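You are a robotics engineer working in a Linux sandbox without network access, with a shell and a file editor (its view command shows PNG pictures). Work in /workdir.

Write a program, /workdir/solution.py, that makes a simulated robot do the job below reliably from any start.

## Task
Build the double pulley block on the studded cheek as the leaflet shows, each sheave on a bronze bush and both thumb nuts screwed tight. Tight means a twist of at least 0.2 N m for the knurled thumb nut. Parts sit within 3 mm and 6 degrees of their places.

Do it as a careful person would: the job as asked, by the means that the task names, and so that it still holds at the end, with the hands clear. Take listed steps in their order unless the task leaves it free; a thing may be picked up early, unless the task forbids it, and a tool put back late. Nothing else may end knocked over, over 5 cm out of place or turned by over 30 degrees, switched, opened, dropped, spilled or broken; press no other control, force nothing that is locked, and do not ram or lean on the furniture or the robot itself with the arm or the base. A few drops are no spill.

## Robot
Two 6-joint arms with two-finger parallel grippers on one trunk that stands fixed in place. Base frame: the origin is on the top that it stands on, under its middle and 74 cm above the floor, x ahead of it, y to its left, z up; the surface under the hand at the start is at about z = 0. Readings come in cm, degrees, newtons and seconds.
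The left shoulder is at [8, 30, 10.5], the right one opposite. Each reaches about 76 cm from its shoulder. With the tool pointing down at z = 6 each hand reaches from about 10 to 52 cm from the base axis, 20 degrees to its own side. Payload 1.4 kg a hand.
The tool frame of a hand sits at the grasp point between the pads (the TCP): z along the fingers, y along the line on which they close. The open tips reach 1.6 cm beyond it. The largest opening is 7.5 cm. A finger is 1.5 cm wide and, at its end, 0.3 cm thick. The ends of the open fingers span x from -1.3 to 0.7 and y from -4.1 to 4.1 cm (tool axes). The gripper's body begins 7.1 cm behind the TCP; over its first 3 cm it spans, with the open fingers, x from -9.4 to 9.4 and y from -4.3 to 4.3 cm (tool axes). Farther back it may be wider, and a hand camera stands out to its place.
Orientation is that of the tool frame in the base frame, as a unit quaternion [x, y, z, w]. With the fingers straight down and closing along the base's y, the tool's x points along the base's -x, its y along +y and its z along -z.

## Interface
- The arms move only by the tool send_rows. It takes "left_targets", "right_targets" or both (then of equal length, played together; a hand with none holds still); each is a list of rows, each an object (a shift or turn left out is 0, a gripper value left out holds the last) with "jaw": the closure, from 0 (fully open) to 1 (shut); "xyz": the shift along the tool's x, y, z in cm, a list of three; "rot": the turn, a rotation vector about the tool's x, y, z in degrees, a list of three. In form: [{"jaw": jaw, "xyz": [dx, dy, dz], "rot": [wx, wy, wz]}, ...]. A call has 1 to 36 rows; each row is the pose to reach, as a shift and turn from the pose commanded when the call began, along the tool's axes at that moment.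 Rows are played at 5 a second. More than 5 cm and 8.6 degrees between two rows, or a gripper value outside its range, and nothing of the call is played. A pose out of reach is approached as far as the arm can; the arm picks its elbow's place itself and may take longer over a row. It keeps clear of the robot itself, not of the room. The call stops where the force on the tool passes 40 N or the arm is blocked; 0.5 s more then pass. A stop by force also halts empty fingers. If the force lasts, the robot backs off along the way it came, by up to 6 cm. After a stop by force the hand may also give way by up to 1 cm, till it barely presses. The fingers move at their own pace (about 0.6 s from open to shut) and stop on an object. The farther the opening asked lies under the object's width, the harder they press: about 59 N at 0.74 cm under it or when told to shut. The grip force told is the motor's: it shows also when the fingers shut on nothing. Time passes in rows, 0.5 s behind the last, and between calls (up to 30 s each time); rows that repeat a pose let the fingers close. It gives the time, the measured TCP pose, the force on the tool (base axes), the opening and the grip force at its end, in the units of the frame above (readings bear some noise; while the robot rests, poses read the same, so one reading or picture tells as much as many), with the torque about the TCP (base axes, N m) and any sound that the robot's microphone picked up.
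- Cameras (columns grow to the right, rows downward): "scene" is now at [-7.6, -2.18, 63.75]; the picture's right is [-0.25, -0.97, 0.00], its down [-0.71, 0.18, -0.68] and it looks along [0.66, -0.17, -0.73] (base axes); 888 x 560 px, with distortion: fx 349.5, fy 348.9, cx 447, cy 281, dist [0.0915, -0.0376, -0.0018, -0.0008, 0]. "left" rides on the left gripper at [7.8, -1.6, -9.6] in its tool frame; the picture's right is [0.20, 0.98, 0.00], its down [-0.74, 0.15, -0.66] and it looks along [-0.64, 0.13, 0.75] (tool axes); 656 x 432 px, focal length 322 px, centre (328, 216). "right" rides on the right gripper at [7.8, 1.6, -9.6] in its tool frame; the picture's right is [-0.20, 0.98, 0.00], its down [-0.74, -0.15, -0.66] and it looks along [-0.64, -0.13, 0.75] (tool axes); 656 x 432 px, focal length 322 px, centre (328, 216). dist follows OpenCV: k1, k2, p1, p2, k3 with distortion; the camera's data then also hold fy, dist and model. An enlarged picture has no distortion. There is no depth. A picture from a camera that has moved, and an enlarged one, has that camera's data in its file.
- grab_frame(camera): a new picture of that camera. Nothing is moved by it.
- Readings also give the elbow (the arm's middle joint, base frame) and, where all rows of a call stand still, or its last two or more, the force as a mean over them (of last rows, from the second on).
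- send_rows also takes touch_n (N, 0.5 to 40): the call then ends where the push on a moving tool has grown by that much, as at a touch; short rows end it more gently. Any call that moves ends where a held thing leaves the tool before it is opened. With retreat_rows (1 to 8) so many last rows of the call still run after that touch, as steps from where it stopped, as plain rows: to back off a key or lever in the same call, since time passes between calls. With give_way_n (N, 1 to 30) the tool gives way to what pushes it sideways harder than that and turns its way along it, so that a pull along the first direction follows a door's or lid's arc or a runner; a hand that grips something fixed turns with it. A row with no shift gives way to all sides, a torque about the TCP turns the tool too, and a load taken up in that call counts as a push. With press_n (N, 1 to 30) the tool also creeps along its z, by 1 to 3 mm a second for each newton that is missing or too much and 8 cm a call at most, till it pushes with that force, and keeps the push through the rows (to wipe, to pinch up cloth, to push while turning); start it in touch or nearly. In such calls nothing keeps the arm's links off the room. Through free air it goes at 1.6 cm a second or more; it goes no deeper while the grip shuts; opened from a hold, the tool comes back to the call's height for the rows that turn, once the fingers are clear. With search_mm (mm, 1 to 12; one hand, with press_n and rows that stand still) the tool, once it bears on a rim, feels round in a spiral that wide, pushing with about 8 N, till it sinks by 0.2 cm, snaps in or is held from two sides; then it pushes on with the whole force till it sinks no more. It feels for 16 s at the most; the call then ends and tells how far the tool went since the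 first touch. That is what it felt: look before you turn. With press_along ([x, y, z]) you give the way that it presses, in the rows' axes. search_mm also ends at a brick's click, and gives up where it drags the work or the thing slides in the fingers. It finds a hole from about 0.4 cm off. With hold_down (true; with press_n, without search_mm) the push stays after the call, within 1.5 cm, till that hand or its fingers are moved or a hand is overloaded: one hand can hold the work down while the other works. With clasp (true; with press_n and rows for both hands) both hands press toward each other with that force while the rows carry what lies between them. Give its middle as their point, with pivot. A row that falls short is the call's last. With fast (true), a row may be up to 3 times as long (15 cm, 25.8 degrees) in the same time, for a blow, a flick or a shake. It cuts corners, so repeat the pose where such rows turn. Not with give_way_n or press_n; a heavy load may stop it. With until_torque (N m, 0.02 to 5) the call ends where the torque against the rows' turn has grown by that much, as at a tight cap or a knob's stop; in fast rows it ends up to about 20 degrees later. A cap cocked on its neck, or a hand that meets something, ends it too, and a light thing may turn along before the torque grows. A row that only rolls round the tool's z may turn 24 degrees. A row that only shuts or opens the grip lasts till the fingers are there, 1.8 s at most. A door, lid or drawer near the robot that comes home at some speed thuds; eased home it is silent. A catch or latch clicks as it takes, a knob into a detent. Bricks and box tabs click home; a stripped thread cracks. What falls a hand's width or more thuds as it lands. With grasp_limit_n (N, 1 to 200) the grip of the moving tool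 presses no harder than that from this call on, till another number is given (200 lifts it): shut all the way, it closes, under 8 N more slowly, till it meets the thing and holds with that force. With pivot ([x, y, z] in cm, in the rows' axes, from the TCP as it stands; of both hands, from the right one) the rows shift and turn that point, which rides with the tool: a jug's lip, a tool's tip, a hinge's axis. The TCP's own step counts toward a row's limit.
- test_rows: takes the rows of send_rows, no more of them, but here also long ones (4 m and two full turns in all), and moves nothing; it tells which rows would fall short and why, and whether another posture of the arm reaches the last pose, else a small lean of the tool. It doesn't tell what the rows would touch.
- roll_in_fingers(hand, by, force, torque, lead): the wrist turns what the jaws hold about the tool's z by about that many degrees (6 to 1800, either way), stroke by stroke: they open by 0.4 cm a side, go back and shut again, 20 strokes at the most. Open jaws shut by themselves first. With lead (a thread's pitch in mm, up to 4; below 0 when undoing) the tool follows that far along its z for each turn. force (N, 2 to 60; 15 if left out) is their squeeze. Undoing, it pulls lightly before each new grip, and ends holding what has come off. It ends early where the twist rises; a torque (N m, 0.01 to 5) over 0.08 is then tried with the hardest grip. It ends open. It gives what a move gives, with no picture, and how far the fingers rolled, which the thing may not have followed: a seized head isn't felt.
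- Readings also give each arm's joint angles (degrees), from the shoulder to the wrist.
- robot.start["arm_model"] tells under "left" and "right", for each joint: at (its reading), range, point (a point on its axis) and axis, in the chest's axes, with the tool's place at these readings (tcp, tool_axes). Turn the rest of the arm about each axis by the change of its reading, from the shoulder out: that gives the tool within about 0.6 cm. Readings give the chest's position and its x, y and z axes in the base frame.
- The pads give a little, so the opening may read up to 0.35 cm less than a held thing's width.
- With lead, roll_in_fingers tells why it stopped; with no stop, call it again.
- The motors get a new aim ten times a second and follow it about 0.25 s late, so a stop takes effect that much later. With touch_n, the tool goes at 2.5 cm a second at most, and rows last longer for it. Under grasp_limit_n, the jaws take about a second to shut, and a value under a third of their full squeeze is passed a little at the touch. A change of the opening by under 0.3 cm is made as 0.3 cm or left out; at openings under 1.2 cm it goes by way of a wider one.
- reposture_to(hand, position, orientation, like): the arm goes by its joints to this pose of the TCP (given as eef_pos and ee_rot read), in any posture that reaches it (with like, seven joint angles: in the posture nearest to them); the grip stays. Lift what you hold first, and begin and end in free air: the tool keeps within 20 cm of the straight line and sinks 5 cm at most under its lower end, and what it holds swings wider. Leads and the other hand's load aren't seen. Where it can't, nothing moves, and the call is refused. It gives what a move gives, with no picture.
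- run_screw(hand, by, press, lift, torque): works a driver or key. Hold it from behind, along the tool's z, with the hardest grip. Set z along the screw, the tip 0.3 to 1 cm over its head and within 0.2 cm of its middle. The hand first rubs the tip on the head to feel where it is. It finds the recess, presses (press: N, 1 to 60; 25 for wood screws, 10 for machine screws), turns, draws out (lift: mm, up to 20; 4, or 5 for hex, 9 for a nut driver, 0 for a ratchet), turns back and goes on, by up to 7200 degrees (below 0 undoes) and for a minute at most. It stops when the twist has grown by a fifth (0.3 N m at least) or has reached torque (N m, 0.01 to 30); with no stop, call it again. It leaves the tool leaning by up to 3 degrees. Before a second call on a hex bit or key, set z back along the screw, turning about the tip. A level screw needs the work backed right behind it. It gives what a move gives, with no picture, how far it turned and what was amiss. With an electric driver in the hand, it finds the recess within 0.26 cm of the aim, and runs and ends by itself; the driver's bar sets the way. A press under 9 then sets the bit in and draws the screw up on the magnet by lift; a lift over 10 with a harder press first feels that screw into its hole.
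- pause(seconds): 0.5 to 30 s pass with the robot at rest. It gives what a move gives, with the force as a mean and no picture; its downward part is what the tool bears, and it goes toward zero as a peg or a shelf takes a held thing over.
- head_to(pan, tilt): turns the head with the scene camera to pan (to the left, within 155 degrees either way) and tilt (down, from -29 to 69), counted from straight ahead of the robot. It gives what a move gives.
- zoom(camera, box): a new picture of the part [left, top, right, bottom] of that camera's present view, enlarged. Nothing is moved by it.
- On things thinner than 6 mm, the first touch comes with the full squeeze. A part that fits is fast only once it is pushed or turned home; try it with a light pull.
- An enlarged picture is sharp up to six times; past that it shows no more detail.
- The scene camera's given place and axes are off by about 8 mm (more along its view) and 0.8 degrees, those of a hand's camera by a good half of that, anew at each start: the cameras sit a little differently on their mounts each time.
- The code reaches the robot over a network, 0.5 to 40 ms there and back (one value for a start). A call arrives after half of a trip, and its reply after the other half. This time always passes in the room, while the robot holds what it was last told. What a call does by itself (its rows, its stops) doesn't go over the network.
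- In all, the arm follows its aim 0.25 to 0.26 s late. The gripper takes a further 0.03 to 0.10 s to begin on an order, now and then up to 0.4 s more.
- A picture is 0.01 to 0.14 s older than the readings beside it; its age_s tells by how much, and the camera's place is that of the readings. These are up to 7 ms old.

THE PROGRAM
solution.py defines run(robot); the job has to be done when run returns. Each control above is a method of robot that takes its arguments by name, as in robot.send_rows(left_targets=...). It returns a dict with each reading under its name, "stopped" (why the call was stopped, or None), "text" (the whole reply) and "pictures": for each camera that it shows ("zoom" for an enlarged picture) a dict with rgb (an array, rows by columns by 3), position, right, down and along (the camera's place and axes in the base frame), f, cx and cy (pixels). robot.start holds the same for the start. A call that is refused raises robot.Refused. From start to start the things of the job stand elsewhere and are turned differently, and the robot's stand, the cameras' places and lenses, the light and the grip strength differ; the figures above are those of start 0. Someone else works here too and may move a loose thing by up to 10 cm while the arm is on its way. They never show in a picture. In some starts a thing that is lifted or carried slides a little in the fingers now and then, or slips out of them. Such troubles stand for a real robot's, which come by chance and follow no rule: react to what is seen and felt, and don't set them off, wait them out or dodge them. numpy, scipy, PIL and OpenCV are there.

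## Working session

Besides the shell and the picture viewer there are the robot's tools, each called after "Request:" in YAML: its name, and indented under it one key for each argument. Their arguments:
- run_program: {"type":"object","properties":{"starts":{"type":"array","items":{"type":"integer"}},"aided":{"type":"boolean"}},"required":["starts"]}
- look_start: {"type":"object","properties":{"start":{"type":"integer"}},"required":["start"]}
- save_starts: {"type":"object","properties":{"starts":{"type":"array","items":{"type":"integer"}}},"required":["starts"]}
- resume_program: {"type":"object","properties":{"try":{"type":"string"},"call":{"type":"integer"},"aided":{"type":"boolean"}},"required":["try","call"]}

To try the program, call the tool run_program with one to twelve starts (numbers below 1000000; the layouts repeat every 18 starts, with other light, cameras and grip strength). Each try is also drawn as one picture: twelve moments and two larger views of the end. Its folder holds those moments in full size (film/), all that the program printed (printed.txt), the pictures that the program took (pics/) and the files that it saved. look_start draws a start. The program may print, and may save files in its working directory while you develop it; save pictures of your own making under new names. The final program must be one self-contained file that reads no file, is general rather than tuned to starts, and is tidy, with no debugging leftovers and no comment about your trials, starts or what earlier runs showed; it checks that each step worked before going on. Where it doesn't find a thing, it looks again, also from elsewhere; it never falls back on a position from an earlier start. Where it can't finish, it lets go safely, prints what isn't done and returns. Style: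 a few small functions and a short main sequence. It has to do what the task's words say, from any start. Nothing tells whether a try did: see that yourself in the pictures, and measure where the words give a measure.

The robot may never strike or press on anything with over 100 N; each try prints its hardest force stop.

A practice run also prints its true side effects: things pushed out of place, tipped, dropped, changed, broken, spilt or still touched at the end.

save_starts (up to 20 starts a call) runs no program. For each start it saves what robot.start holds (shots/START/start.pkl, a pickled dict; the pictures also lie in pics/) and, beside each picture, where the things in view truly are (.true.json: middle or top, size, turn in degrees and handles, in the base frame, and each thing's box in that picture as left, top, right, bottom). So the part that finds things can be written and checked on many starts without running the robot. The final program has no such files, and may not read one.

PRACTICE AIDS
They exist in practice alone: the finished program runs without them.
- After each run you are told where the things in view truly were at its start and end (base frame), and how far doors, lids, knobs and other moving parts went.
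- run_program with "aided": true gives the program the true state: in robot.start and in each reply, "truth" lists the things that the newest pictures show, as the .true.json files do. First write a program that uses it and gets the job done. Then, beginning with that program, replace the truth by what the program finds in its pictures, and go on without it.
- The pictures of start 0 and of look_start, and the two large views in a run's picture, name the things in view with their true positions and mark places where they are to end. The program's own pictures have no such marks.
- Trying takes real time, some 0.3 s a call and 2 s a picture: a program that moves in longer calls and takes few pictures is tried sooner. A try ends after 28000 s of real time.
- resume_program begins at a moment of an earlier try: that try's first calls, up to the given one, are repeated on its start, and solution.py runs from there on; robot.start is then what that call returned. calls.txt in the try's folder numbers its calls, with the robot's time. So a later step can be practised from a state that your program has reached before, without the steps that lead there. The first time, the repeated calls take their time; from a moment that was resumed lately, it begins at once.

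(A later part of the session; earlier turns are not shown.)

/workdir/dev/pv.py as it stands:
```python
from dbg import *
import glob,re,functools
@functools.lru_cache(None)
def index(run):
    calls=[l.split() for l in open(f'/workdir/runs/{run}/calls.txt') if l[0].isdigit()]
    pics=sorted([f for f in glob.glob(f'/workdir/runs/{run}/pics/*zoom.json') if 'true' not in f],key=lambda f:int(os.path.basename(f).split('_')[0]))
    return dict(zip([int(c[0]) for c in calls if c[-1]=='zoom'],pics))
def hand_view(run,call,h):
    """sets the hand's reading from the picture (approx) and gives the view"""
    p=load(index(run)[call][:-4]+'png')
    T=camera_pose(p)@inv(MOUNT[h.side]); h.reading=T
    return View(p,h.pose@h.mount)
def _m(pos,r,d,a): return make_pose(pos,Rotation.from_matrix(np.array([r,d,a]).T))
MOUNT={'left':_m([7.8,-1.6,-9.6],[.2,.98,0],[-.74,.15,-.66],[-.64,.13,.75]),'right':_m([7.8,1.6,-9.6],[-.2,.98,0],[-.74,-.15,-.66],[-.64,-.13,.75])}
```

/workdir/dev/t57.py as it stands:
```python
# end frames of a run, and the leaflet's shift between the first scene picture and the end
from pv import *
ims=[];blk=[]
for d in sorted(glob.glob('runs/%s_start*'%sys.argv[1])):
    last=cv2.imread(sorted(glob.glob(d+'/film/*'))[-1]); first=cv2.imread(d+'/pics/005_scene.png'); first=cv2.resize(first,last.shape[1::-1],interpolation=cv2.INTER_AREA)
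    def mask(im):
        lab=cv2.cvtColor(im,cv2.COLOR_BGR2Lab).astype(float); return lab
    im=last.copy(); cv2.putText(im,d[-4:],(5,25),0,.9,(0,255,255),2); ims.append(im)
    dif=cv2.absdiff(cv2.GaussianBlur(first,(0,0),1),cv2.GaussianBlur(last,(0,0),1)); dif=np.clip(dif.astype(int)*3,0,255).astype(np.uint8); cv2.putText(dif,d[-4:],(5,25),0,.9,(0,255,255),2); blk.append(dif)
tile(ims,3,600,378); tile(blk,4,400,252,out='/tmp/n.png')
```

Request:
run_program:
  starts: [1012,1013,1014,1015,1016,1017,1030,1034,1035,1031]

```text
start 1012: the program ran to its end; ended at 1361 s after 856 calls; force stops 0; side effects: none; picture: runs/046_start1012/film.png
truly, at the start (base frame, cm): studded cheek middle [30.6, -3.4, 3.9], turned -89.0 degrees; hook plate middle [26.5, -32.9, 2.2], turned -90.0 degrees; top cheek middle [35.7, -30.3, 2.2], turned -90.0 degrees; bronze bush middle [44.6, 17.5, 0.9], turned -46.0 degrees; rope sheave middle [27.4, 9.1, 0.8], turned 125.0 degrees; steel spacer middle [29.9, -12.5, 0.9], turned 162.0 degrees; steel spacer middle [36.5, -17.4, 0.9], turned -88.0 degrees; bronze bush middle [23.8, 26.5, 0.9], turned 46.0 degrees; rope sheave middle [51.5, 25.3, 0.8], turned 160.0 degrees; steel spacer middle [38.7, 4.2, 0.9], turned 128.0 degrees; steel spacer middle [36.3, 12.5, 0.9], turned 157.0 degrees; thick washer middle [41.5, -2.1, 2.3], turned -86.0 degrees; thick washer middle [41.5, -8.0, 2.3], turned -90.0 degrees; knurled thumb nut middle [12.7, -19.1, 0.6], turned 150.0 degrees; knurled thumb nut middle [18.1, -24.2, 0.6], turned 34.0 degrees; pulley leaflet middle [56.0, -10.9, 13.3], turned -92.0 degrees
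truly, at the end (base frame, cm): studded cheek middle [19.9, -1.2, 3.9], turned -111.0 degrees; hook plate middle [21.2, 2.0, 3.0], turned 69.0 degrees; top cheek middle [20.0, -1.1, 5.6], turned 68.0 degrees; bronze bush middle [20.0, -1.1, 4.3], turned -133.0 degrees; rope sheave middle [19.9, -1.1, 1.6], turned 52.0 degrees; rope sheave middle [20.0, -1.1, 4.2], turned -40.0 degrees; steel spacer middle [18.3, -5.5, 4.3], turned 116.0 degrees; knurled thumb nut middle [18.3, -5.5, 6.8], turned 148.0 degrees; knurled thumb nut middle [21.6, 3.2, 6.8], turned 69.0 degrees
The block is built and both nuts are tight.

start 1013: the program ran to its end; ended at 1468 s after 965 calls; force stops 0; side effects: none; picture: runs/046_start1013/film.png
truly, at the start (base frame, cm): studded cheek middle [21.8, -4.0, 3.9], turned -88.0 degrees; hook plate middle [32.4, -38.2, 2.2], turned -91.0 degrees; top cheek middle [40.7, -35.3, 2.2], turned -90.0 degrees; bronze bush middle [29.7, 14.8, 0.9], turned 76.0 degrees; rope sheave middle [36.8, 11.5, 0.8], turned 94.0 degrees; steel spacer middle [28.3, -7.7, 0.9], turned 66.0 degrees; steel spacer middle [44.8, 22.0, 0.9], turned 158.0 degrees; bronze bush middle [27.7, 19.5, 0.9], turned 117.0 degrees; rope sheave middle [46.1, 3.0, 0.8], turned -98.0 degrees; steel spacer middle [30.1, 1.3, 0.9], turned 41.0 degrees; steel spacer middle [35.7, 33.4, 0.9], turned 73.0 degrees; thick washer middle [46.5, -7.0, 2.3], turned -90.0 degrees; thick washer middle [46.5, -13.0, 2.3], turned -90.0 degrees; knurled thumb nut middle [46.5, -22.4, 0.6], turned -59.0 degrees; knurled thumb nut middle [38.0, -4.1, 0.6], turned -119.0 degrees; pulley leaflet middle [62.7, 2.4, 13.3], turned -91.0 degrees
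truly, at the end (base frame, cm): studded cheek middle [17.9, -0.8, 3.9], turned -107.0 degrees; hook plate middle [18.9, 2.4, 3.0], turned 73.0 degrees; top cheek middle [17.9, -0.8, 5.6], turned 73.0 degrees; rope sheave middle [17.9, -0.7, 1.6], turned 20.0 degrees; steel spacer middle [16.5, -5.2, 4.3], turned 132.0 degrees; rope sheave middle [17.9, -0.8, 4.2], turned -59.0 degrees; steel spacer middle [19.3, 3.7, 4.3], turned -46.0 degrees; knurled thumb nut middle [19.3, 3.7, 6.8], turned 4.0 degrees; knurled thumb nut middle [16.5, -5.3, 6.8], turned -133.0 degrees
Setback: the hook plate is not in the fingers
Setback: the top cheek is not in the fingers
The block is built and both nuts are tight.

start 1014: the program ran to its end; ended at 1771 s after 1259 calls; force stops 0; side effects: none; picture: runs/046_start1014/film.png
truly, at the start (base frame, cm): studded cheek middle [49.4, -30.9, 3.9], turned 101.0 degrees; hook plate middle [32.8, -38.1, 2.2], turned -90.0 degrees; top cheek middle [40.7, -35.3, 2.2], turned -90.0 degrees; bronze bush middle [40.5, -13.8, 0.9], turned -106.0 degrees; rope sheave middle [30.8, 15.9, 0.8], turned -103.0 degrees; steel spacer middle [35.3, 2.7, 0.9], turned -113.0 degrees; steel spacer middle [42.2, 5.4, 0.9], turned 153.0 degrees; bronze bush middle [43.6, 11.5, 0.9], turned 120.0 degrees; rope sheave middle [30.6, -12.4, 0.8], turned -115.0 degrees; steel spacer middle [32.4, 25.9, 0.9], turned -120.0 degrees; steel spacer middle [20.3, 20.9, 0.9], turned 100.0 degrees; thick washer middle [45.9, -8.8, 0.9], turned -91.0 degrees; thick washer middle [46.5, -13.0, 2.3], turned -90.0 degrees; knurled thumb nut middle [27.9, -3.4, 0.6], turned -144.0 degrees; knurled thumb nut middle [15.3, -4.7,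 0.6], turned -21.0 degrees; pulley leaflet middle [66.4, -9.6, 13.3], turned -91.0 degrees
truly, at the end (base frame, cm): studded cheek middle [17.6, 2.6, 3.9], turned 86.0 degrees; hook plate middle [17.9, 6.0, 3.0], turned 86.0 degrees; top cheek middle [17.6, 2.6, 5.6], turned 86.0 degrees; rope sheave middle [17.6, 2.6, 1.6], turned -165.0 degrees; bronze bush middle [17.6, 2.6, 1.7], turned 54.0 degrees; rope sheave middle [17.5, 2.6, 4.2], turned -67.0 degrees; knurled thumb nut middle [17.9, 7.3, 6.8], turned 151.0 degrees; knurled thumb nut middle [17.3, -2.1, 6.8], turned -22.0 degrees
Setback: the cheek is not where it was
The block is built and both nuts are tight.

start 1015: the program ran to its end; ended at 1353 s after 827 calls; force stops 0; side effects: none; picture: runs/046_start1015/film.png
truly, at the start (base frame, cm): studded cheek middle [44.6, -39.0, 3.9], turned -63.0 degrees; hook plate middle [56.2, -32.8, 2.2], turned -45.0 degrees; top cheek middle [60.8, -24.5, 2.2], turned -45.0 degrees; bronze bush middle [60.9, -15.3, 0.9], turned -79.0 degrees; rope sheave middle [37.1, -9.4, 0.8], turned -88.0 degrees; steel spacer middle [38.0, 9.0, 0.9], turned 34.0 degrees; steel spacer middle [27.3, -10.2, 0.9], turned 90.0 degrees; bronze bush middle [35.0, -16.3, 0.9], turned -28.0 degrees; rope sheave middle [26.1, -1.2, 0.8], turned -29.0 degrees; steel spacer middle [17.1, 15.0, 0.9], turned -155.0 degrees; steel spacer middle [21.7, 15.5, 0.9], turned -42.0 degrees; thick washer middle [44.9, -0.4, 2.3], turned -45.0 degrees; thick washer middle [48.5, -3.3, 1.6], turned -39.0 degrees; knurled thumb nut middle [23.3, -21.3, 0.6], turned 93.0 degrees; knurled thumb nut middle [44.4, -14.3, 0.6], turned -137.0 degrees; pulley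 leaflet middle [56.7, 15.0, 13.3], turned -44.0 degrees
truly, at the end (base frame, cm): studded cheek middle [17.5, 1.4, 3.9], turned 65.0 degrees; hook plate middle [18.9, 4.4, 3.0], turned 65.0 degrees; top cheek middle [17.5, 1.4, 5.6], turned 64.0 degrees; steel spacer middle [15.5, -2.8, 4.3], turned -47.0 degrees; rope sheave middle [17.4, 1.4, 1.6], turned -5.0 degrees; thick washer middle [19.5, 5.6, 6.1], turned -170.0 degrees; knurled thumb nut middle [19.4, 5.6, 6.8], turned 57.0 degrees; knurled thumb nut middle [15.5, -2.9, 6.8], turned -136.0 degrees
The block is built and both nuts are tight.

start 1016: the program ran to its end; ended at 1730 s after 1348 calls; force stops 0; side effects: none; picture: runs/046_start1016/film.png
truly, at the start (base frame, cm): studded cheek middle [41.9, -24.2, 3.9], turned 59.0 degrees; hook plate middle [59.7, -36.4, 2.2], turned -45.0 degrees; top cheek middle [64.0, -28.9, 2.2], turned -44.0 degrees; bronze bush middle [34.7, -15.6, 0.9], turned 104.0 degrees; rope sheave middle [14.8, 1.3, 0.8], turned -123.0 degrees; steel spacer middle [39.2, -8.7, 0.9], turned 91.0 degrees; steel spacer middle [38.0, -1.1, 0.9], turned 113.0 degrees; bronze bush middle [50.6, -17.3, 0.9], turned 172.0 degrees; rope sheave middle [23.2, 15.6, 0.8], turned -80.0 degrees; steel spacer middle [41.2, -12.6, 0.9], turned 138.0 degrees; steel spacer middle [14.1, 21.7, 0.9], turned -10.0 degrees; thick washer middle [52.7, -8.1, 2.3], turned -45.0 degrees; knurled thumb nut middle [31.5, -9.7, 0.6], turned 156.0 degrees; knurled thumb nut middle [52.1, -44.7, 0.6], turned 136.0 degrees; pulley leaflet middle [64.3, 6.0, 13.3], turned -46.0 degrees
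truly, at the end (base frame, cm): studded cheek middle [22.4, -1.3, 3.9], turned 48.0 degrees; hook plate middle [24.7, 1.3, 3.0], turned 48.0 degrees; top cheek middle [22.4, -1.3, 5.6], turned 48.0 degrees; rope sheave middle [22.4, -1.2, 4.2], turned 94.0 degrees; thick washer middle [25.6, 2.1, 6.1], turned -38.0 degrees; knurled thumb nut middle [25.5, 2.2, 6.8], turned 158.0 degrees; knurled thumb nut middle [19.3, -4.8, 6.8], turned -85.0 degrees
Setback: the sheave is not in the fingers
The block is built and both nuts are tight.

start 1017: the program ran to its end; ended at 1401 s after 892 calls; force stops 0; side effects: none; picture: runs/046_start1017/film.png
truly, at the start (base frame, cm): studded cheek middle [34.3, -42.4, 3.9], turned -81.0 degrees; hook plate middle [56.2, -47.0, 2.2], turned -45.0 degrees; top cheek middle [60.0, -39.3, 2.2], turned -41.0 degrees; bronze bush middle [22.4, -1.5, 0.9], turned 148.0 degrees; rope sheave middle [29.6, -27.1, 0.8], turned -72.0 degrees; steel spacer middle [37.3, -12.4, 0.9], turned 139.0 degrees; steel spacer middle [46.4, -6.9, 0.9], turned -71.0 degrees; bronze bush middle [32.7, -7.5, 0.9], turned 177.0 degrees; rope sheave middle [11.3, 4.5, 0.8], turned -46.0 degrees; steel spacer middle [20.7, -18.9, 0.9], turned 86.0 degrees; steel spacer middle [32.0, -2.1, 0.9], turned 131.0 degrees; thick washer middle [46.6, -15.3, 0.9], turned -42.0 degrees; thick washer middle [49.1, -18.7, 2.3], turned -45.0 degrees; knurled thumb nut middle [72.5, -30.7, 0.6], turned 103.0 degrees; knurled thumb nut middle [45.7, -24.7, 0.6], turned 170.0 degrees; pulley leaflet middle [58.7, -1.1, 13.3], turned -46.0 degrees
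truly, at the end (base frame, cm): studded cheek middle [18.1, -9.4, 3.9], turned 3.0 degrees; hook plate middle [21.5, -9.2, 3.0], turned 3.0 degrees; top cheek middle [18.1, -9.4, 5.6], turned 3.0 degrees; thick washer middle [22.8, -9.1, 6.1], turned 30.0 degrees; knurled thumb nut middle [13.4, -9.7, 6.8], turned 124.0 degrees; knurled thumb nut middle [22.7, -9.1, 6.8], turned 110.0 degrees
Setback: the spacer is not where it was
The block is built and both nuts are tight.

start 1030: the program ran to its end; ended at 1393 s after 863 calls; force stops 0; side effects: none; picture: runs/046_start1030/film.png
truly, at the start (base frame, cm): studded cheek middle [30.6, -3.4, 3.9], turned -89.0 degrees; hook plate middle [26.5, -32.9, 2.2], turned -90.0 degrees; top cheek middle [35.7, -30.3, 2.2], turned -90.0 degrees; bronze bush middle [44.6, 17.5, 0.9], turned -46.0 degrees; rope sheave middle [27.4, 9.1, 0.8], turned 125.0 degrees; steel spacer middle [29.9, -12.5, 0.9], turned 162.0 degrees; steel spacer middle [36.5, -17.4, 0.9], turned -88.0 degrees; bronze bush middle [23.8, 26.5, 0.9], turned 46.0 degrees; rope sheave middle [51.5, 25.3, 0.8], turned 160.0 degrees; steel spacer middle [38.7, 4.2, 0.9], turned 128.0 degrees; steel spacer middle [36.3, 12.5, 0.9], turned 157.0 degrees; thick washer middle [41.5, -2.1, 2.3], turned -86.0 degrees; thick washer middle [41.5, -8.0, 2.3], turned -90.0 degrees; knurled thumb nut middle [12.7, -19.1, 0.6], turned 150.0 degrees; knurled thumb nut middle [18.1, -24.2, 0.6], turned 34.0 degrees; pulley leaflet middle [56.0, -10.9, 13.3], turned -92.0 degrees
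truly, at the end (base frame, cm): studded cheek middle [20.1, -1.3, 3.9], turned -105.0 degrees; hook plate middle [21.0, 2.1, 3.0], turned 74.0 degrees; top cheek middle [20.0, -1.2, 5.6], turned 75.0 degrees; bronze bush middle [20.1, -1.2, 4.3], turned -128.0 degrees; rope sheave middle [20.1, -1.2, 1.6], turned 61.0 degrees; rope sheave middle [20.1, -1.2, 4.2], turned -44.0 degrees; steel spacer middle [18.8, -5.7, 4.3], turned 114.0 degrees; thick washer middle [21.3, 3.3, 6.1], turned -174.0 degrees; knurled thumb nut middle [18.8, -5.8, 6.8], turned 154.0 degrees; knurled thumb nut middle [21.3, 3.3, 6.8], turned 77.0 degrees
Setback: the top cheek is not where it was
The block is built and both nuts are tight.

start 1034: the program ran to its end; ended at 1667 s after 1241 calls; force stops 0; side effects: none; picture: runs/046_start1034/film.png
truly, at the start (base frame, cm): studded cheek middle [41.9, -24.2, 3.9], turned 59.0 degrees; hook plate middle [59.7, -36.4, 2.2], turned -45.0 degrees; top cheek middle [64.0, -28.9, 2.2], turned -44.0 degrees; bronze bush middle [34.7, -15.6, 0.9], turned 104.0 degrees; rope sheave middle [14.8, 1.3, 0.8], turned -123.0 degrees; steel spacer middle [39.2, -8.7, 0.9], turned 91.0 degrees; steel spacer middle [38.0, -1.1, 0.9], turned 113.0 degrees; bronze bush middle [50.6, -17.3, 0.9], turned 172.0 degrees; rope sheave middle [23.2, 15.6, 0.8], turned -80.0 degrees; steel spacer middle [41.2, -12.6, 0.9], turned 138.0 degrees; steel spacer middle [14.1, 21.7, 0.9], turned -10.0 degrees; thick washer middle [49.7, -4.6, 1.6], turned -50.0 degrees; thick washer middle [52.7, -8.1, 2.3], turned -45.0 degrees; knurled thumb nut middle [31.5, -9.7, 0.6], turned 156.0 degrees; knurled thumb nut middle [52.1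, -44.7, 0.6], turned 136.0 degrees; pulley leaflet middle [64.3, 6.0, 13.3], turned -46.0 degrees
truly, at the end (base frame, cm): studded cheek middle [25.5, -2.3, 3.9], turned 79.0 degrees; hook plate middle [26.1, 1.1, 3.0], turned 79.0 degrees; top cheek middle [25.4, -2.3, 5.6], turned 79.0 degrees; rope sheave middle [25.4, -2.2, 1.6], turned -143.0 degrees; rope sheave middle [25.4, -2.2, 4.2], turned -110.0 degrees; thick washer middle [26.3, 2.4, 6.1], turned -5.0 degrees; knurled thumb nut middle [26.4, 2.3, 6.8], turned 146.0 degrees; knurled thumb nut middle [24.5, -6.9, 6.8], turned -79.0 degrees
Setback: no spacer is to be seen
Setback: the nut is not in the fingers
The block is built and both nuts are tight.

start 1035: the program ran to its end; ended at 1280 s after 878 calls; force stops 0; side effects: none; picture: runs/046_start1035/film.png
truly, at the start (base frame, cm): studded cheek middle [34.3, -42.4, 3.9], turned -81.0 degrees; hook plate middle [56.2, -47.0, 2.2], turned -45.0 degrees; top cheek middle [60.0, -39.3, 2.2], turned -41.0 degrees; bronze bush middle [22.4, -1.5, 0.9], turned 148.0 degrees; rope sheave middle [29.6, -27.1, 0.8], turned -72.0 degrees; steel spacer middle [37.3, -12.4, 0.9], turned 139.0 degrees; steel spacer middle [46.4, -6.9, 0.9], turned -71.0 degrees; bronze bush middle [32.7, -7.5, 0.9], turned 177.0 degrees; rope sheave middle [11.3, 4.5, 0.8], turned -46.0 degrees; steel spacer middle [20.7, -18.9, 0.9], turned 86.0 degrees; steel spacer middle [32.0, -2.1, 0.9], turned 131.0 degrees; thick washer middle [46.6, -15.3, 0.9], turned -42.0 degrees; thick washer middle [49.1, -18.7, 2.3], turned -45.0 degrees; knurled thumb nut middle [72.5, -30.7, 0.6], turned 103.0 degrees; knurled thumb nut middle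 [45.7, -24.7, 0.6], turned 170.0 degrees; pulley leaflet middle [58.7, -1.1, 13.3], turned -46.0 degrees
truly, at the end (base frame, cm): studded cheek middle [17.7, -9.4, 3.9], turned 11.0 degrees; hook plate middle [21.1, -8.8, 3.0], turned 11.0 degrees; top cheek middle [17.7, -9.5, 5.6], turned 11.0 degrees; thick washer middle [22.3, -8.6, 6.1], turned 38.0 degrees; knurled thumb nut middle [13.1, -10.3, 6.8], turned 135.0 degrees; knurled thumb nut middle [22.3, -8.6, 7.6], turned -153.0 degrees
Setback: the sheave is not where it was
Setback: the right arm did not get there
Setback: the right arm did not get there
Setback: the right arm did not get there
Setback: the right arm did not get there
Setback: the right arm did not get there
Setback: the right arm did not get there
Not done: tightening a nut

start 1031: the program ran to its end; ended at 1350 s after 855 calls; force stops 0; side effects: none; picture: runs/046_start1031/film.png
truly, at the start (base frame, cm): studded cheek middle [21.8, -4.0, 3.9], turned -88.0 degrees; hook plate middle [32.4, -38.2, 2.2], turned -91.0 degrees; top cheek middle [40.7, -35.3, 2.2], turned -90.0 degrees; bronze bush middle [29.7, 14.8, 0.9], turned 76.0 degrees; rope sheave middle [36.8, 11.5, 0.8], turned 94.0 degrees; steel spacer middle [28.3, -7.7, 0.9], turned 66.0 degrees; steel spacer middle [44.8, 22.0, 0.9], turned 158.0 degrees; bronze bush middle [27.7, 19.5, 0.9], turned 117.0 degrees; rope sheave middle [46.1, 3.0, 0.8], turned -98.0 degrees; steel spacer middle [30.1, 1.3, 0.9], turned 41.0 degrees; steel spacer middle [35.7, 33.4, 0.9], turned 73.0 degrees; thick washer middle [46.5, -7.0, 2.3], turned -90.0 degrees; thick washer middle [46.5, -13.0, 2.3], turned -90.0 degrees; knurled thumb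 nut middle [46.5, -22.4, 0.6], turned -59.0 degrees; knurled thumb nut middle [38.0, -4.1, 0.6], turned -119.0 degrees; pulley leaflet middle [62.7, 2.4, 13.3], turned -91.0 degrees
truly, at the end (base frame, cm): studded cheek middle [18.3, -0.8, 3.9], turned -105.0 degrees; hook plate middle [19.1, 2.4, 3.0], turned 75.0 degrees; top cheek middle [18.2, -0.8, 5.6], turned 75.0 degrees; rope sheave middle [18.3, -0.8, 1.6], turned 19.0 degrees; steel spacer middle [17.1, -5.3, 4.3], turned 143.0 degrees; rope sheave middle [18.3, -0.8, 4.2], turned -70.0 degrees; steel spacer middle [19.5, 3.8, 4.3], turned -40.0 degrees; thick washer middle [19.5, 3.7, 6.1], turned -128.0 degrees; knurled thumb nut middle [19.5, 3.7, 6.8], turned 35.0 degrees; knurled thumb nut middle [17.0, -5.4, 6.8], turned -134.0 degrees
The block is built and both nuts are tight.
```

```bash
cd /workdir && export PYTHONPATH=dev:$PYTHONPATH OMP_NUM_THREADS=1 && python3 dev/t57.py 046; tail -n 70 runs/046_start1035/calls.txt | cut -c1-260
```

```text
809 1203.0 s zoom
810 1203.0 s zoom
811 1203.1 s zoom
812 1203.2 s zoom
813 1203.2 s zoom
814 1203.3 s zoom
815 1203.3 s zoom
816 1213.8 s send_rows
817 1216.2 s send_rows
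818 1217.2 s send_rows
819 1225.3 s send_rows
820 1227.6 s send_rows
821 1227.7 s grab_frame
822 1227.8 s zoom
823 1227.8 s zoom
824 1227.9 s zoom
825 1228.0 s zoom
826 1228.0 s zoom
827 1228.1 s zoom
828 1228.1 s zoom
829 1228.2 s zoom
830 1228.3 s zoom
831 1228.3 s zoom
832 1228.4 s zoom
833 1228.5 s zoom
834 1228.5 s zoom
835 1228.6 s zoom
836 1228.7 s zoom
837 1228.7 s zoom
838 1228.8 s zoom
839 1228.8 s zoom
840 1228.9 s zoom
841 1229.0 s zoom
842 1229.0 s zoom
843 1229.1 s zoom
844 1229.2 s zoom
845 1239.3 s send_rows
846 1241.7 s send_rows
847 1242.7 s send_rows
848 1250.9 s send_rows
849 1253.3 s send_rows
850 1253.3 s grab_frame
851 1253.4 s zoom
852 1253.4 s zoom
853 1253.5 s zoom
854 1253.5 s zoom
855 1253.6 s zoom
856 1253.7 s zoom
857 1253.7 s zoom
858 1253.8 s zoom
859 1253.8 s zoom
860 1253.9 s zoom
861 1254.0 s zoom
862 1254.0 s zoom
863 1254.1 s zoom
864 1254.2 s zoom
865 1254.2 s zoom
866 1254.3 s zoom
867 1254.4 s zoom
868 1254.4 s zoom
869 1254.5 s zoom
870 1254.5 s zoom
871 1254.6 s zoom
872 1254.7 s zoom
873 1254.7 s zoom
874 1265.6 s send_rows
875 1268.0 s send_rows
876 1269.0 s send_rows
877 1277.2 s send_rows
878 1279.5 s send_rows
```

```bash
cd /workdir && cat dev/src/70_job.py
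```

```text
# ---------------------------------------------------------------- handling the parts

def choose_grasp(bench, thing, seat):
    """The hand and the grasp that serve both for picking the thing up and for putting it on its seat."""
    solids = bench.solids(thing)
    options = pick_options(bench.hands.values(), thing.resting_on(thing.level), solids)
    luck = np.random.default_rng(bench.setbacks).uniform(0, bench.setbacks, len(options))
    for index in np.argsort(luck + [cost for cost, _, _ in options])[:60]:
        _, hand, local = options[index]
        if thing.toppled or seat_option(hand, thing.kind, inv(local), seat, solids) is not None:
            return hand, local
    bench.doubt(thing)
    raise Trouble(f"there is no way to grip the {thing.kind}")


def pick(bench, thing, seat):
    """Picks the thing up in a way that suits the seat, and gives the hand that holds it."""
    for _ in range(4):
        hand, local = choose_grasp(bench, thing, seat)
        travel(bench, hand, hover_for(thing, thing.pose @ local), approach_opening(thing.kind))
        drift = sight(bench, hand, thing, 3 + 0.5 * bench.setbacks)
        bench.correct(thing, drift)
        if thing.kind == "nut" and wrong_way_up(hand, thing):
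            thing.pose = turned_over("nut", thing.pose)
        elif norm(drift) < 0.7:
            break
    hand.settle(hover_for(thing, thing.pose @ local), 0.15)
    sight(bench, hand, thing)
    grasp = thing.pose @ local
    hand.move(shift(z=0.3) @ grasp, pace=1.0)
    hand.settle(grasp, 0.08)
    if thing.kind == "washer" and thing.pose[2, 3] < 1.2 and not thing.toppled:
        hand.move(shift(z=-0.45) @ grasp, touching=True)
    held = inv(hand.pose) @ thing.pose
    if held[2, 2] > 0 and thing.kind != "nut":
        held = turned_over(thing.kind, held)
    hand.set_opening(0)
    hand.load, hand.held = thing, shift(y=-(held @ shift(z=height_of(thing.kind) / 2))[1, 3]) @ held
    hand.move(shift(z=1.4) @ grasp, pace=0.7)
    hand.settle(hover_for(thing, grasp), 0.3)
    return hand


def let_go(hand):
    """Opens the fingers a little and lifts them straight up, clear of the studs."""
    if hand.load:
        thing, hand.load = hand.load, None
        thing.pose = hand.pose @ hand.held
        hand.set_opening(gripped_width(thing.kind) + 0.8)
    hand.lift(STUD_TOP + 1.4)


def set_down(bench, hand, spot):
    """Puts the load down on the bench."""
    down, bench.pending = spot @ inv(hand.held), None
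    travel(bench, hand, shift(z=3) @ down)
    hand.settle(shift(z=0.5) @ down, 0.2)
    hand.move(shift(z=-0.5) @ down, pace=0.4, touching=True)
    if difference(down, hand.pose)[2] > 1:
        raise Trouble(f"the {hand.load.kind} did not get down to the bench")
    let_go(hand)


def put_away(bench, hand):
    """Puts a plate back where it was, and any other load on a free piece of the bench: upright, or else on its side."""
    thing = hand.load
    if thing.kind in PLATES:
        return set_down(bench, hand, thing.pose)
    set_down(bench, hand, free_spot(hand, thing.kind, hand.held, bench.solids(thing)))
    stands = tilt_of(thing.pose) < np.degrees(np.arctan2(gripped_width(thing.kind), height_of(thing.kind)))
    lying = on_its_side(thing.kind, yaw_of(thing.pose @ turn("y", -90)))
    thing.pose, thing.level = shift(*thing.middle[:2]) @ (np.eye(4) if stands else lying), 0.0


def move_cheek(bench):
    """Brings the cheek to a free place that both arms reach."""
    block = bench.block
    spot = work_spot(block, bench.solids(block))
    if spot is not block.pose:
        hand = bench.holder or pick(bench, block, spot)
        check_hold(hand)
        set_down(bench, hand, spot @ turn("z", seat_option(hand, "cheek", hand.held, spot, bench.solids(block)) or 0))
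        sight(bench, hand, block, 1.0)


def thread_on(bench, hand, seat):
    """Lowers the load over the tip of its stud, axle or bush, and on to its seat."""
    kind, block = hand.load.kind, bench.block
    entry = {"bush": AXLE_TOP, "sheave": seat[2, 3] + height_of("bush")}.get(kind, STUD_TOP) - seat[2, 3]

    def aim(height):
        return block.pose @ shift(z=height) @ seat @ inv(hand.held)

    hand.settle(viewing_pose(hand.side, kind, aim(STUD_TOP + 0.5 - seat[2, 3])), 0.2)
    for _ in range(4):
        hand.settle(viewing_pose(hand.side, kind, aim(entry + 0.4)), 0.15)
        check_hold(hand)
        hand.settle(viewing_pose(hand.side, kind, aim(entry + 0.4)), 0.2)
        sight(bench, hand, block, 0.5)
        hand.move(aim(entry + 0.7), pace=1.0)
        for _ in range(5):
            hand.settle(aim(entry + 0.35), 0.06)
            glance(bench, hand)
            if norm(difference(hand.pose, aim(entry + 0.35))[:2]) < 0.1:
                break
        low = aim(entry - 0.9)
        for radius in (0, 0.15, 0.25):
            wiggle = [shift(x, y) @ low for x, y, _ in circle(radius, 0)[::2] if radius]
            hand.move(*wiggle, low, pace=0.4, touching=True)
            if difference(aim(entry), hand.pose)[2] < -0.5:
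                rest = aim(resting_height(hand.held))
                for _ in range(3):
                    if difference(rest, hand.pose)[2] > 0.15 and kind != "nut":
                        hand.aim = hand.reading
                        hand.move(rest, pace=0.8)
                return
        hand.settle(aim(entry + 0.7), 0.2)
    raise Trouble(f"the {kind} does not go on")


def put_on(bench, hand, seat):
    """Carries the load to the block and leaves it on its seat."""
    thing, block = hand.load, bench.block
    check_hold(hand)
    yaw = seat_option(hand, thing.kind, hand.held, block.pose @ seat, bench.solids(thing))
    if yaw is None:
        raise Trouble(f"there is no way to put the {thing.kind} on")
    seat = seat @ turn("z", yaw)
    over = block.pose @ shift(z=STUD_TOP + 0.5 - seat[2, 3]) @ seat @ inv(hand.held)
    travel(bench, hand, viewing_pose(hand.side, thing.kind, over))
    sight(bench, hand, block, 2.5)
    bench.pending = Thing(thing.kind, seat)
    thread_on(bench, hand, seat)
    let_go(hand)
    bench.things.remove(thing)


def confirm(bench, hand):
    """Counts the pending part as part of the block, if the hand's camera sees it on its seat."""
    part = bench.pending
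    bench.block.parts.append(part)
    try:
        height = check_seat(bench, hand, part)
    except Trouble:
        bench.block.parts.remove(part)
        raise
    bench.pending = None
    if part.kind == "nut":
        part.pose[2, 3] = height


def add_part(bench, kind, seat):
    """Fetches a part and puts it on its seat, unless an earlier attempt has left it there."""
    block, hand = bench.block, bench.holder
    if bench.pending and not hand:
        looker = list(bench.hands.values())[bench.setbacks % 2]
        try:
            visit(bench, looker, block, bench.setbacks)
            return confirm(bench, looker)
        except Trouble:
            if sum(thing.kind == kind for thing in bench.things + block.parts) < COUNTS[kind]:
                raise
    if not bench.all(kind):
        raise Trouble(f"no {kind} is to be seen")
    thing = hand.load if hand else min(bench.all(kind), key=lambda thing: apart(thing.pose, block.pose))
    hand = hand or pick(bench, thing, block.pose @ seat)
    for _ in range(4):
        if thing.toppled:
            put_away(bench, hand)
            hand = pick(bench, thing, block.pose @ seat)
    put_on(bench, hand, seat)
    confirm(bench, hand)


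# ---------------------------------------------------------------- screwing the nuts tight

def steady(bench, hand, fork):
    """Sets the fingers astride a nut, in a pose given in the block's frame, so that the block cannot turn."""
    block = bench.block
    travel(bench, hand, shift(z=3) @ block.pose @ fork, NUT_OPENING)
    sight(bench, hand, block, 1.5)
    hand.settle(shift(z=2.5) @ block.pose @ fork, 0.15)
    hand.move(block.pose @ fork, pace=1.0)
    hand.settle(block.pose @ fork, 0.15)
    hand.set_opening(FORK_OPENING)


def stroke(hand, nut, home, rolls):
    """Grips the nut, turns it through the rolls while keeping it near home, and lets go.

    Gives the angle, and whether the twist ended the stroke.
    """
    back = shift(*np.clip(home - nut[:2, 3], -0.4, 0.4))
    grips = [nut_grip(hand, back @ nut, roll) for roll in np.linspace(rolls[0], rolls[-1], (rolls[0] - rolls[-1]) // 7)]
    first = nut_grip(hand, nut, rolls[0])
    hand.settle(shift(z=difference(first, hand.pose)[2]) @ first, 0.3)
    hand.settle(first, 0.15)
    hand.set_opening(0)
    if abs(hand.opening - gripped_width("nut")) > 0.6:
        raise Trouble("the nut is not in the fingers")
    before = hand.joints[5]
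    stopped = hand.move(*grips[1:], touching=True, until_torque=TWIST)["stopped"]
    angle, twisted = abs(hand.joints[5] - before), "torque" in (stopped or "") and hand.opening > 2
    hand.set_opening(NUT_OPENING)
    hand.move(*grips[int(angle / 7.5) // 2 * 2::-2], fast=True)
    return angle, twisted


def tighten(bench, at_hook):
    """Screws a nut down and tight with one hand while the other steadies the block."""
    block = bench.block
    hook = next(part for part in block.parts if part.kind == "hook plate")
    nut, other = sorted(block.parts[-2:], key=lambda nut: nut.pose[0, 3] * hook.pose[0, 0], reverse=at_hook)
    seat = block.pose @ shift(nut.pose[0, 3], 0, NUT_SEAT)
    hand, rolls, helper, fork = screwing_plan(bench.hands.values(), seat, block.pose @ other.pose, bench.solids())
    steady(bench, helper, inv(block.pose) @ fork)
    drive(bench, hand, shift(z=2.5) @ nut_grip(hand, block.pose @ nut.pose, rolls[0]), NUT_OPENING)
    sight(bench, hand, block, 1.5)
    home, turned, stops = (block.pose @ nut.pose)[:2, 3], 0, 0
    while stops < 2:
        if turned > 3600:
            raise Trouble("the nut does not come tight")
        angle, stopped = stroke(hand, block.pose @ nut.pose, home, rolls)
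        sight(bench, hand, block, 1.5)
        nut.pose[2, 3] = max(nut.pose[2, 3] - PITCH * angle / 360, NUT_SEAT)
        turned, stops = turned + max(angle, 30), (stops + 1) * stopped
    hand.lift(STUD_TOP + 1.4)
    nut.pose[2, 3] = check_seat(bench, hand, nut)
    if nut.pose[2, 3] > NUT_SEAT + 0.2:
        raise Trouble("the nut has stuck above its seat")
    nut.pose[2, 3] = NUT_SEAT
    clear_hands(bench, put_back=False)


# ---------------------------------------------------------------- the job

STACK = [("bush", 0, 0.8), ("sheave", 0, 0.8), ("spacer", 1, 0.8), ("spacer", -1, 0.8), ("hook plate", 0, 2.6),
         ("bush", 0, 3.4), ("sheave", 0, 3.4), ("spacer", 1, 3.4), ("spacer", -1, 3.4), ("top cheek", 0, 5.2),
         ("washer", 1, 6.0), ("washer", -1, 6.0), ("nut", 1, 7.0), ("nut", -1, 7.0)]
STEPS = [("finding the cheek", functools.partial(survey, needed=["cheek"])), ("placing the cheek", move_cheek),
         ("measuring the cheek", calibrate), ("finding the parts", survey)]
STEPS += [(f"putting on a {kind}", functools.partial(add_part, kind=kind, seat=shift(stud * STUD_X, 0, height)))
          for kind, stud, height in STACK]
STEPS += [("tightening a nut", functools.partial(tighten, at_hook=at_hook)) for at_hook in (False, True)]


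def make_room(bench):
    """Turns the head to the bench, and draws the arms in and swings them aside."""
    bench.robot.head_to(pan=bench.robot.start["head pan, tilt"][0], tilt=54)
    for hand in bench.hands.values():
        corners = [hand.joints, PARKED[hand.side] * [0, 1, 1, 1, 1, 1], PARKED[hand.side]]
        postures = [joints for a, b in zip(corners, corners[1:]) for joints in np.linspace(a, b, 6)[1:]]
        hand.move(*map(hand.tool_pose, postures))


def clear_hands(bench, put_back):
    """Lifts the hands off the work and parks them. A load is kept or put back on the bench."""
    for hand in sorted(bench.hands.values(), key=lambda hand: hand.pose[2, 2]):
        if not hand.load and hand.opening < NUT_OPENING - 0.3:
            hand.set_opening(hand.opening + 1.2)
        hand.lift(STUD_TOP + 1.4)
        if hand.load and put_back:
            put_away(bench, hand)
        park(bench, hand)


def attempt(bench, step):
    """Tries the step until it works; after each setback it looks over the bench anew."""
    for bench.setbacks in range(6):
        try:
            if bench.setbacks:
                clear_hands(bench, put_back=bench.setbacks % 2 == 0)
                survey(bench)
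            step(bench)
            return True
        except Exception as trouble:
            print("Setback:", trouble)
    return False


def run(robot):
    bench = Bench(robot)
    with contextlib.suppress(Trouble):
        make_room(bench)
    undone = [name for name, _ in itertools.dropwhile(lambda step: attempt(bench, step[1]), STEPS)]
    with contextlib.suppress(Trouble, robot.Refused):
        clear_hands(bench, put_back=True)
    print("Not done: " + ", ".join(undone) if undone else "The block is built and both nuts are tight.")
```

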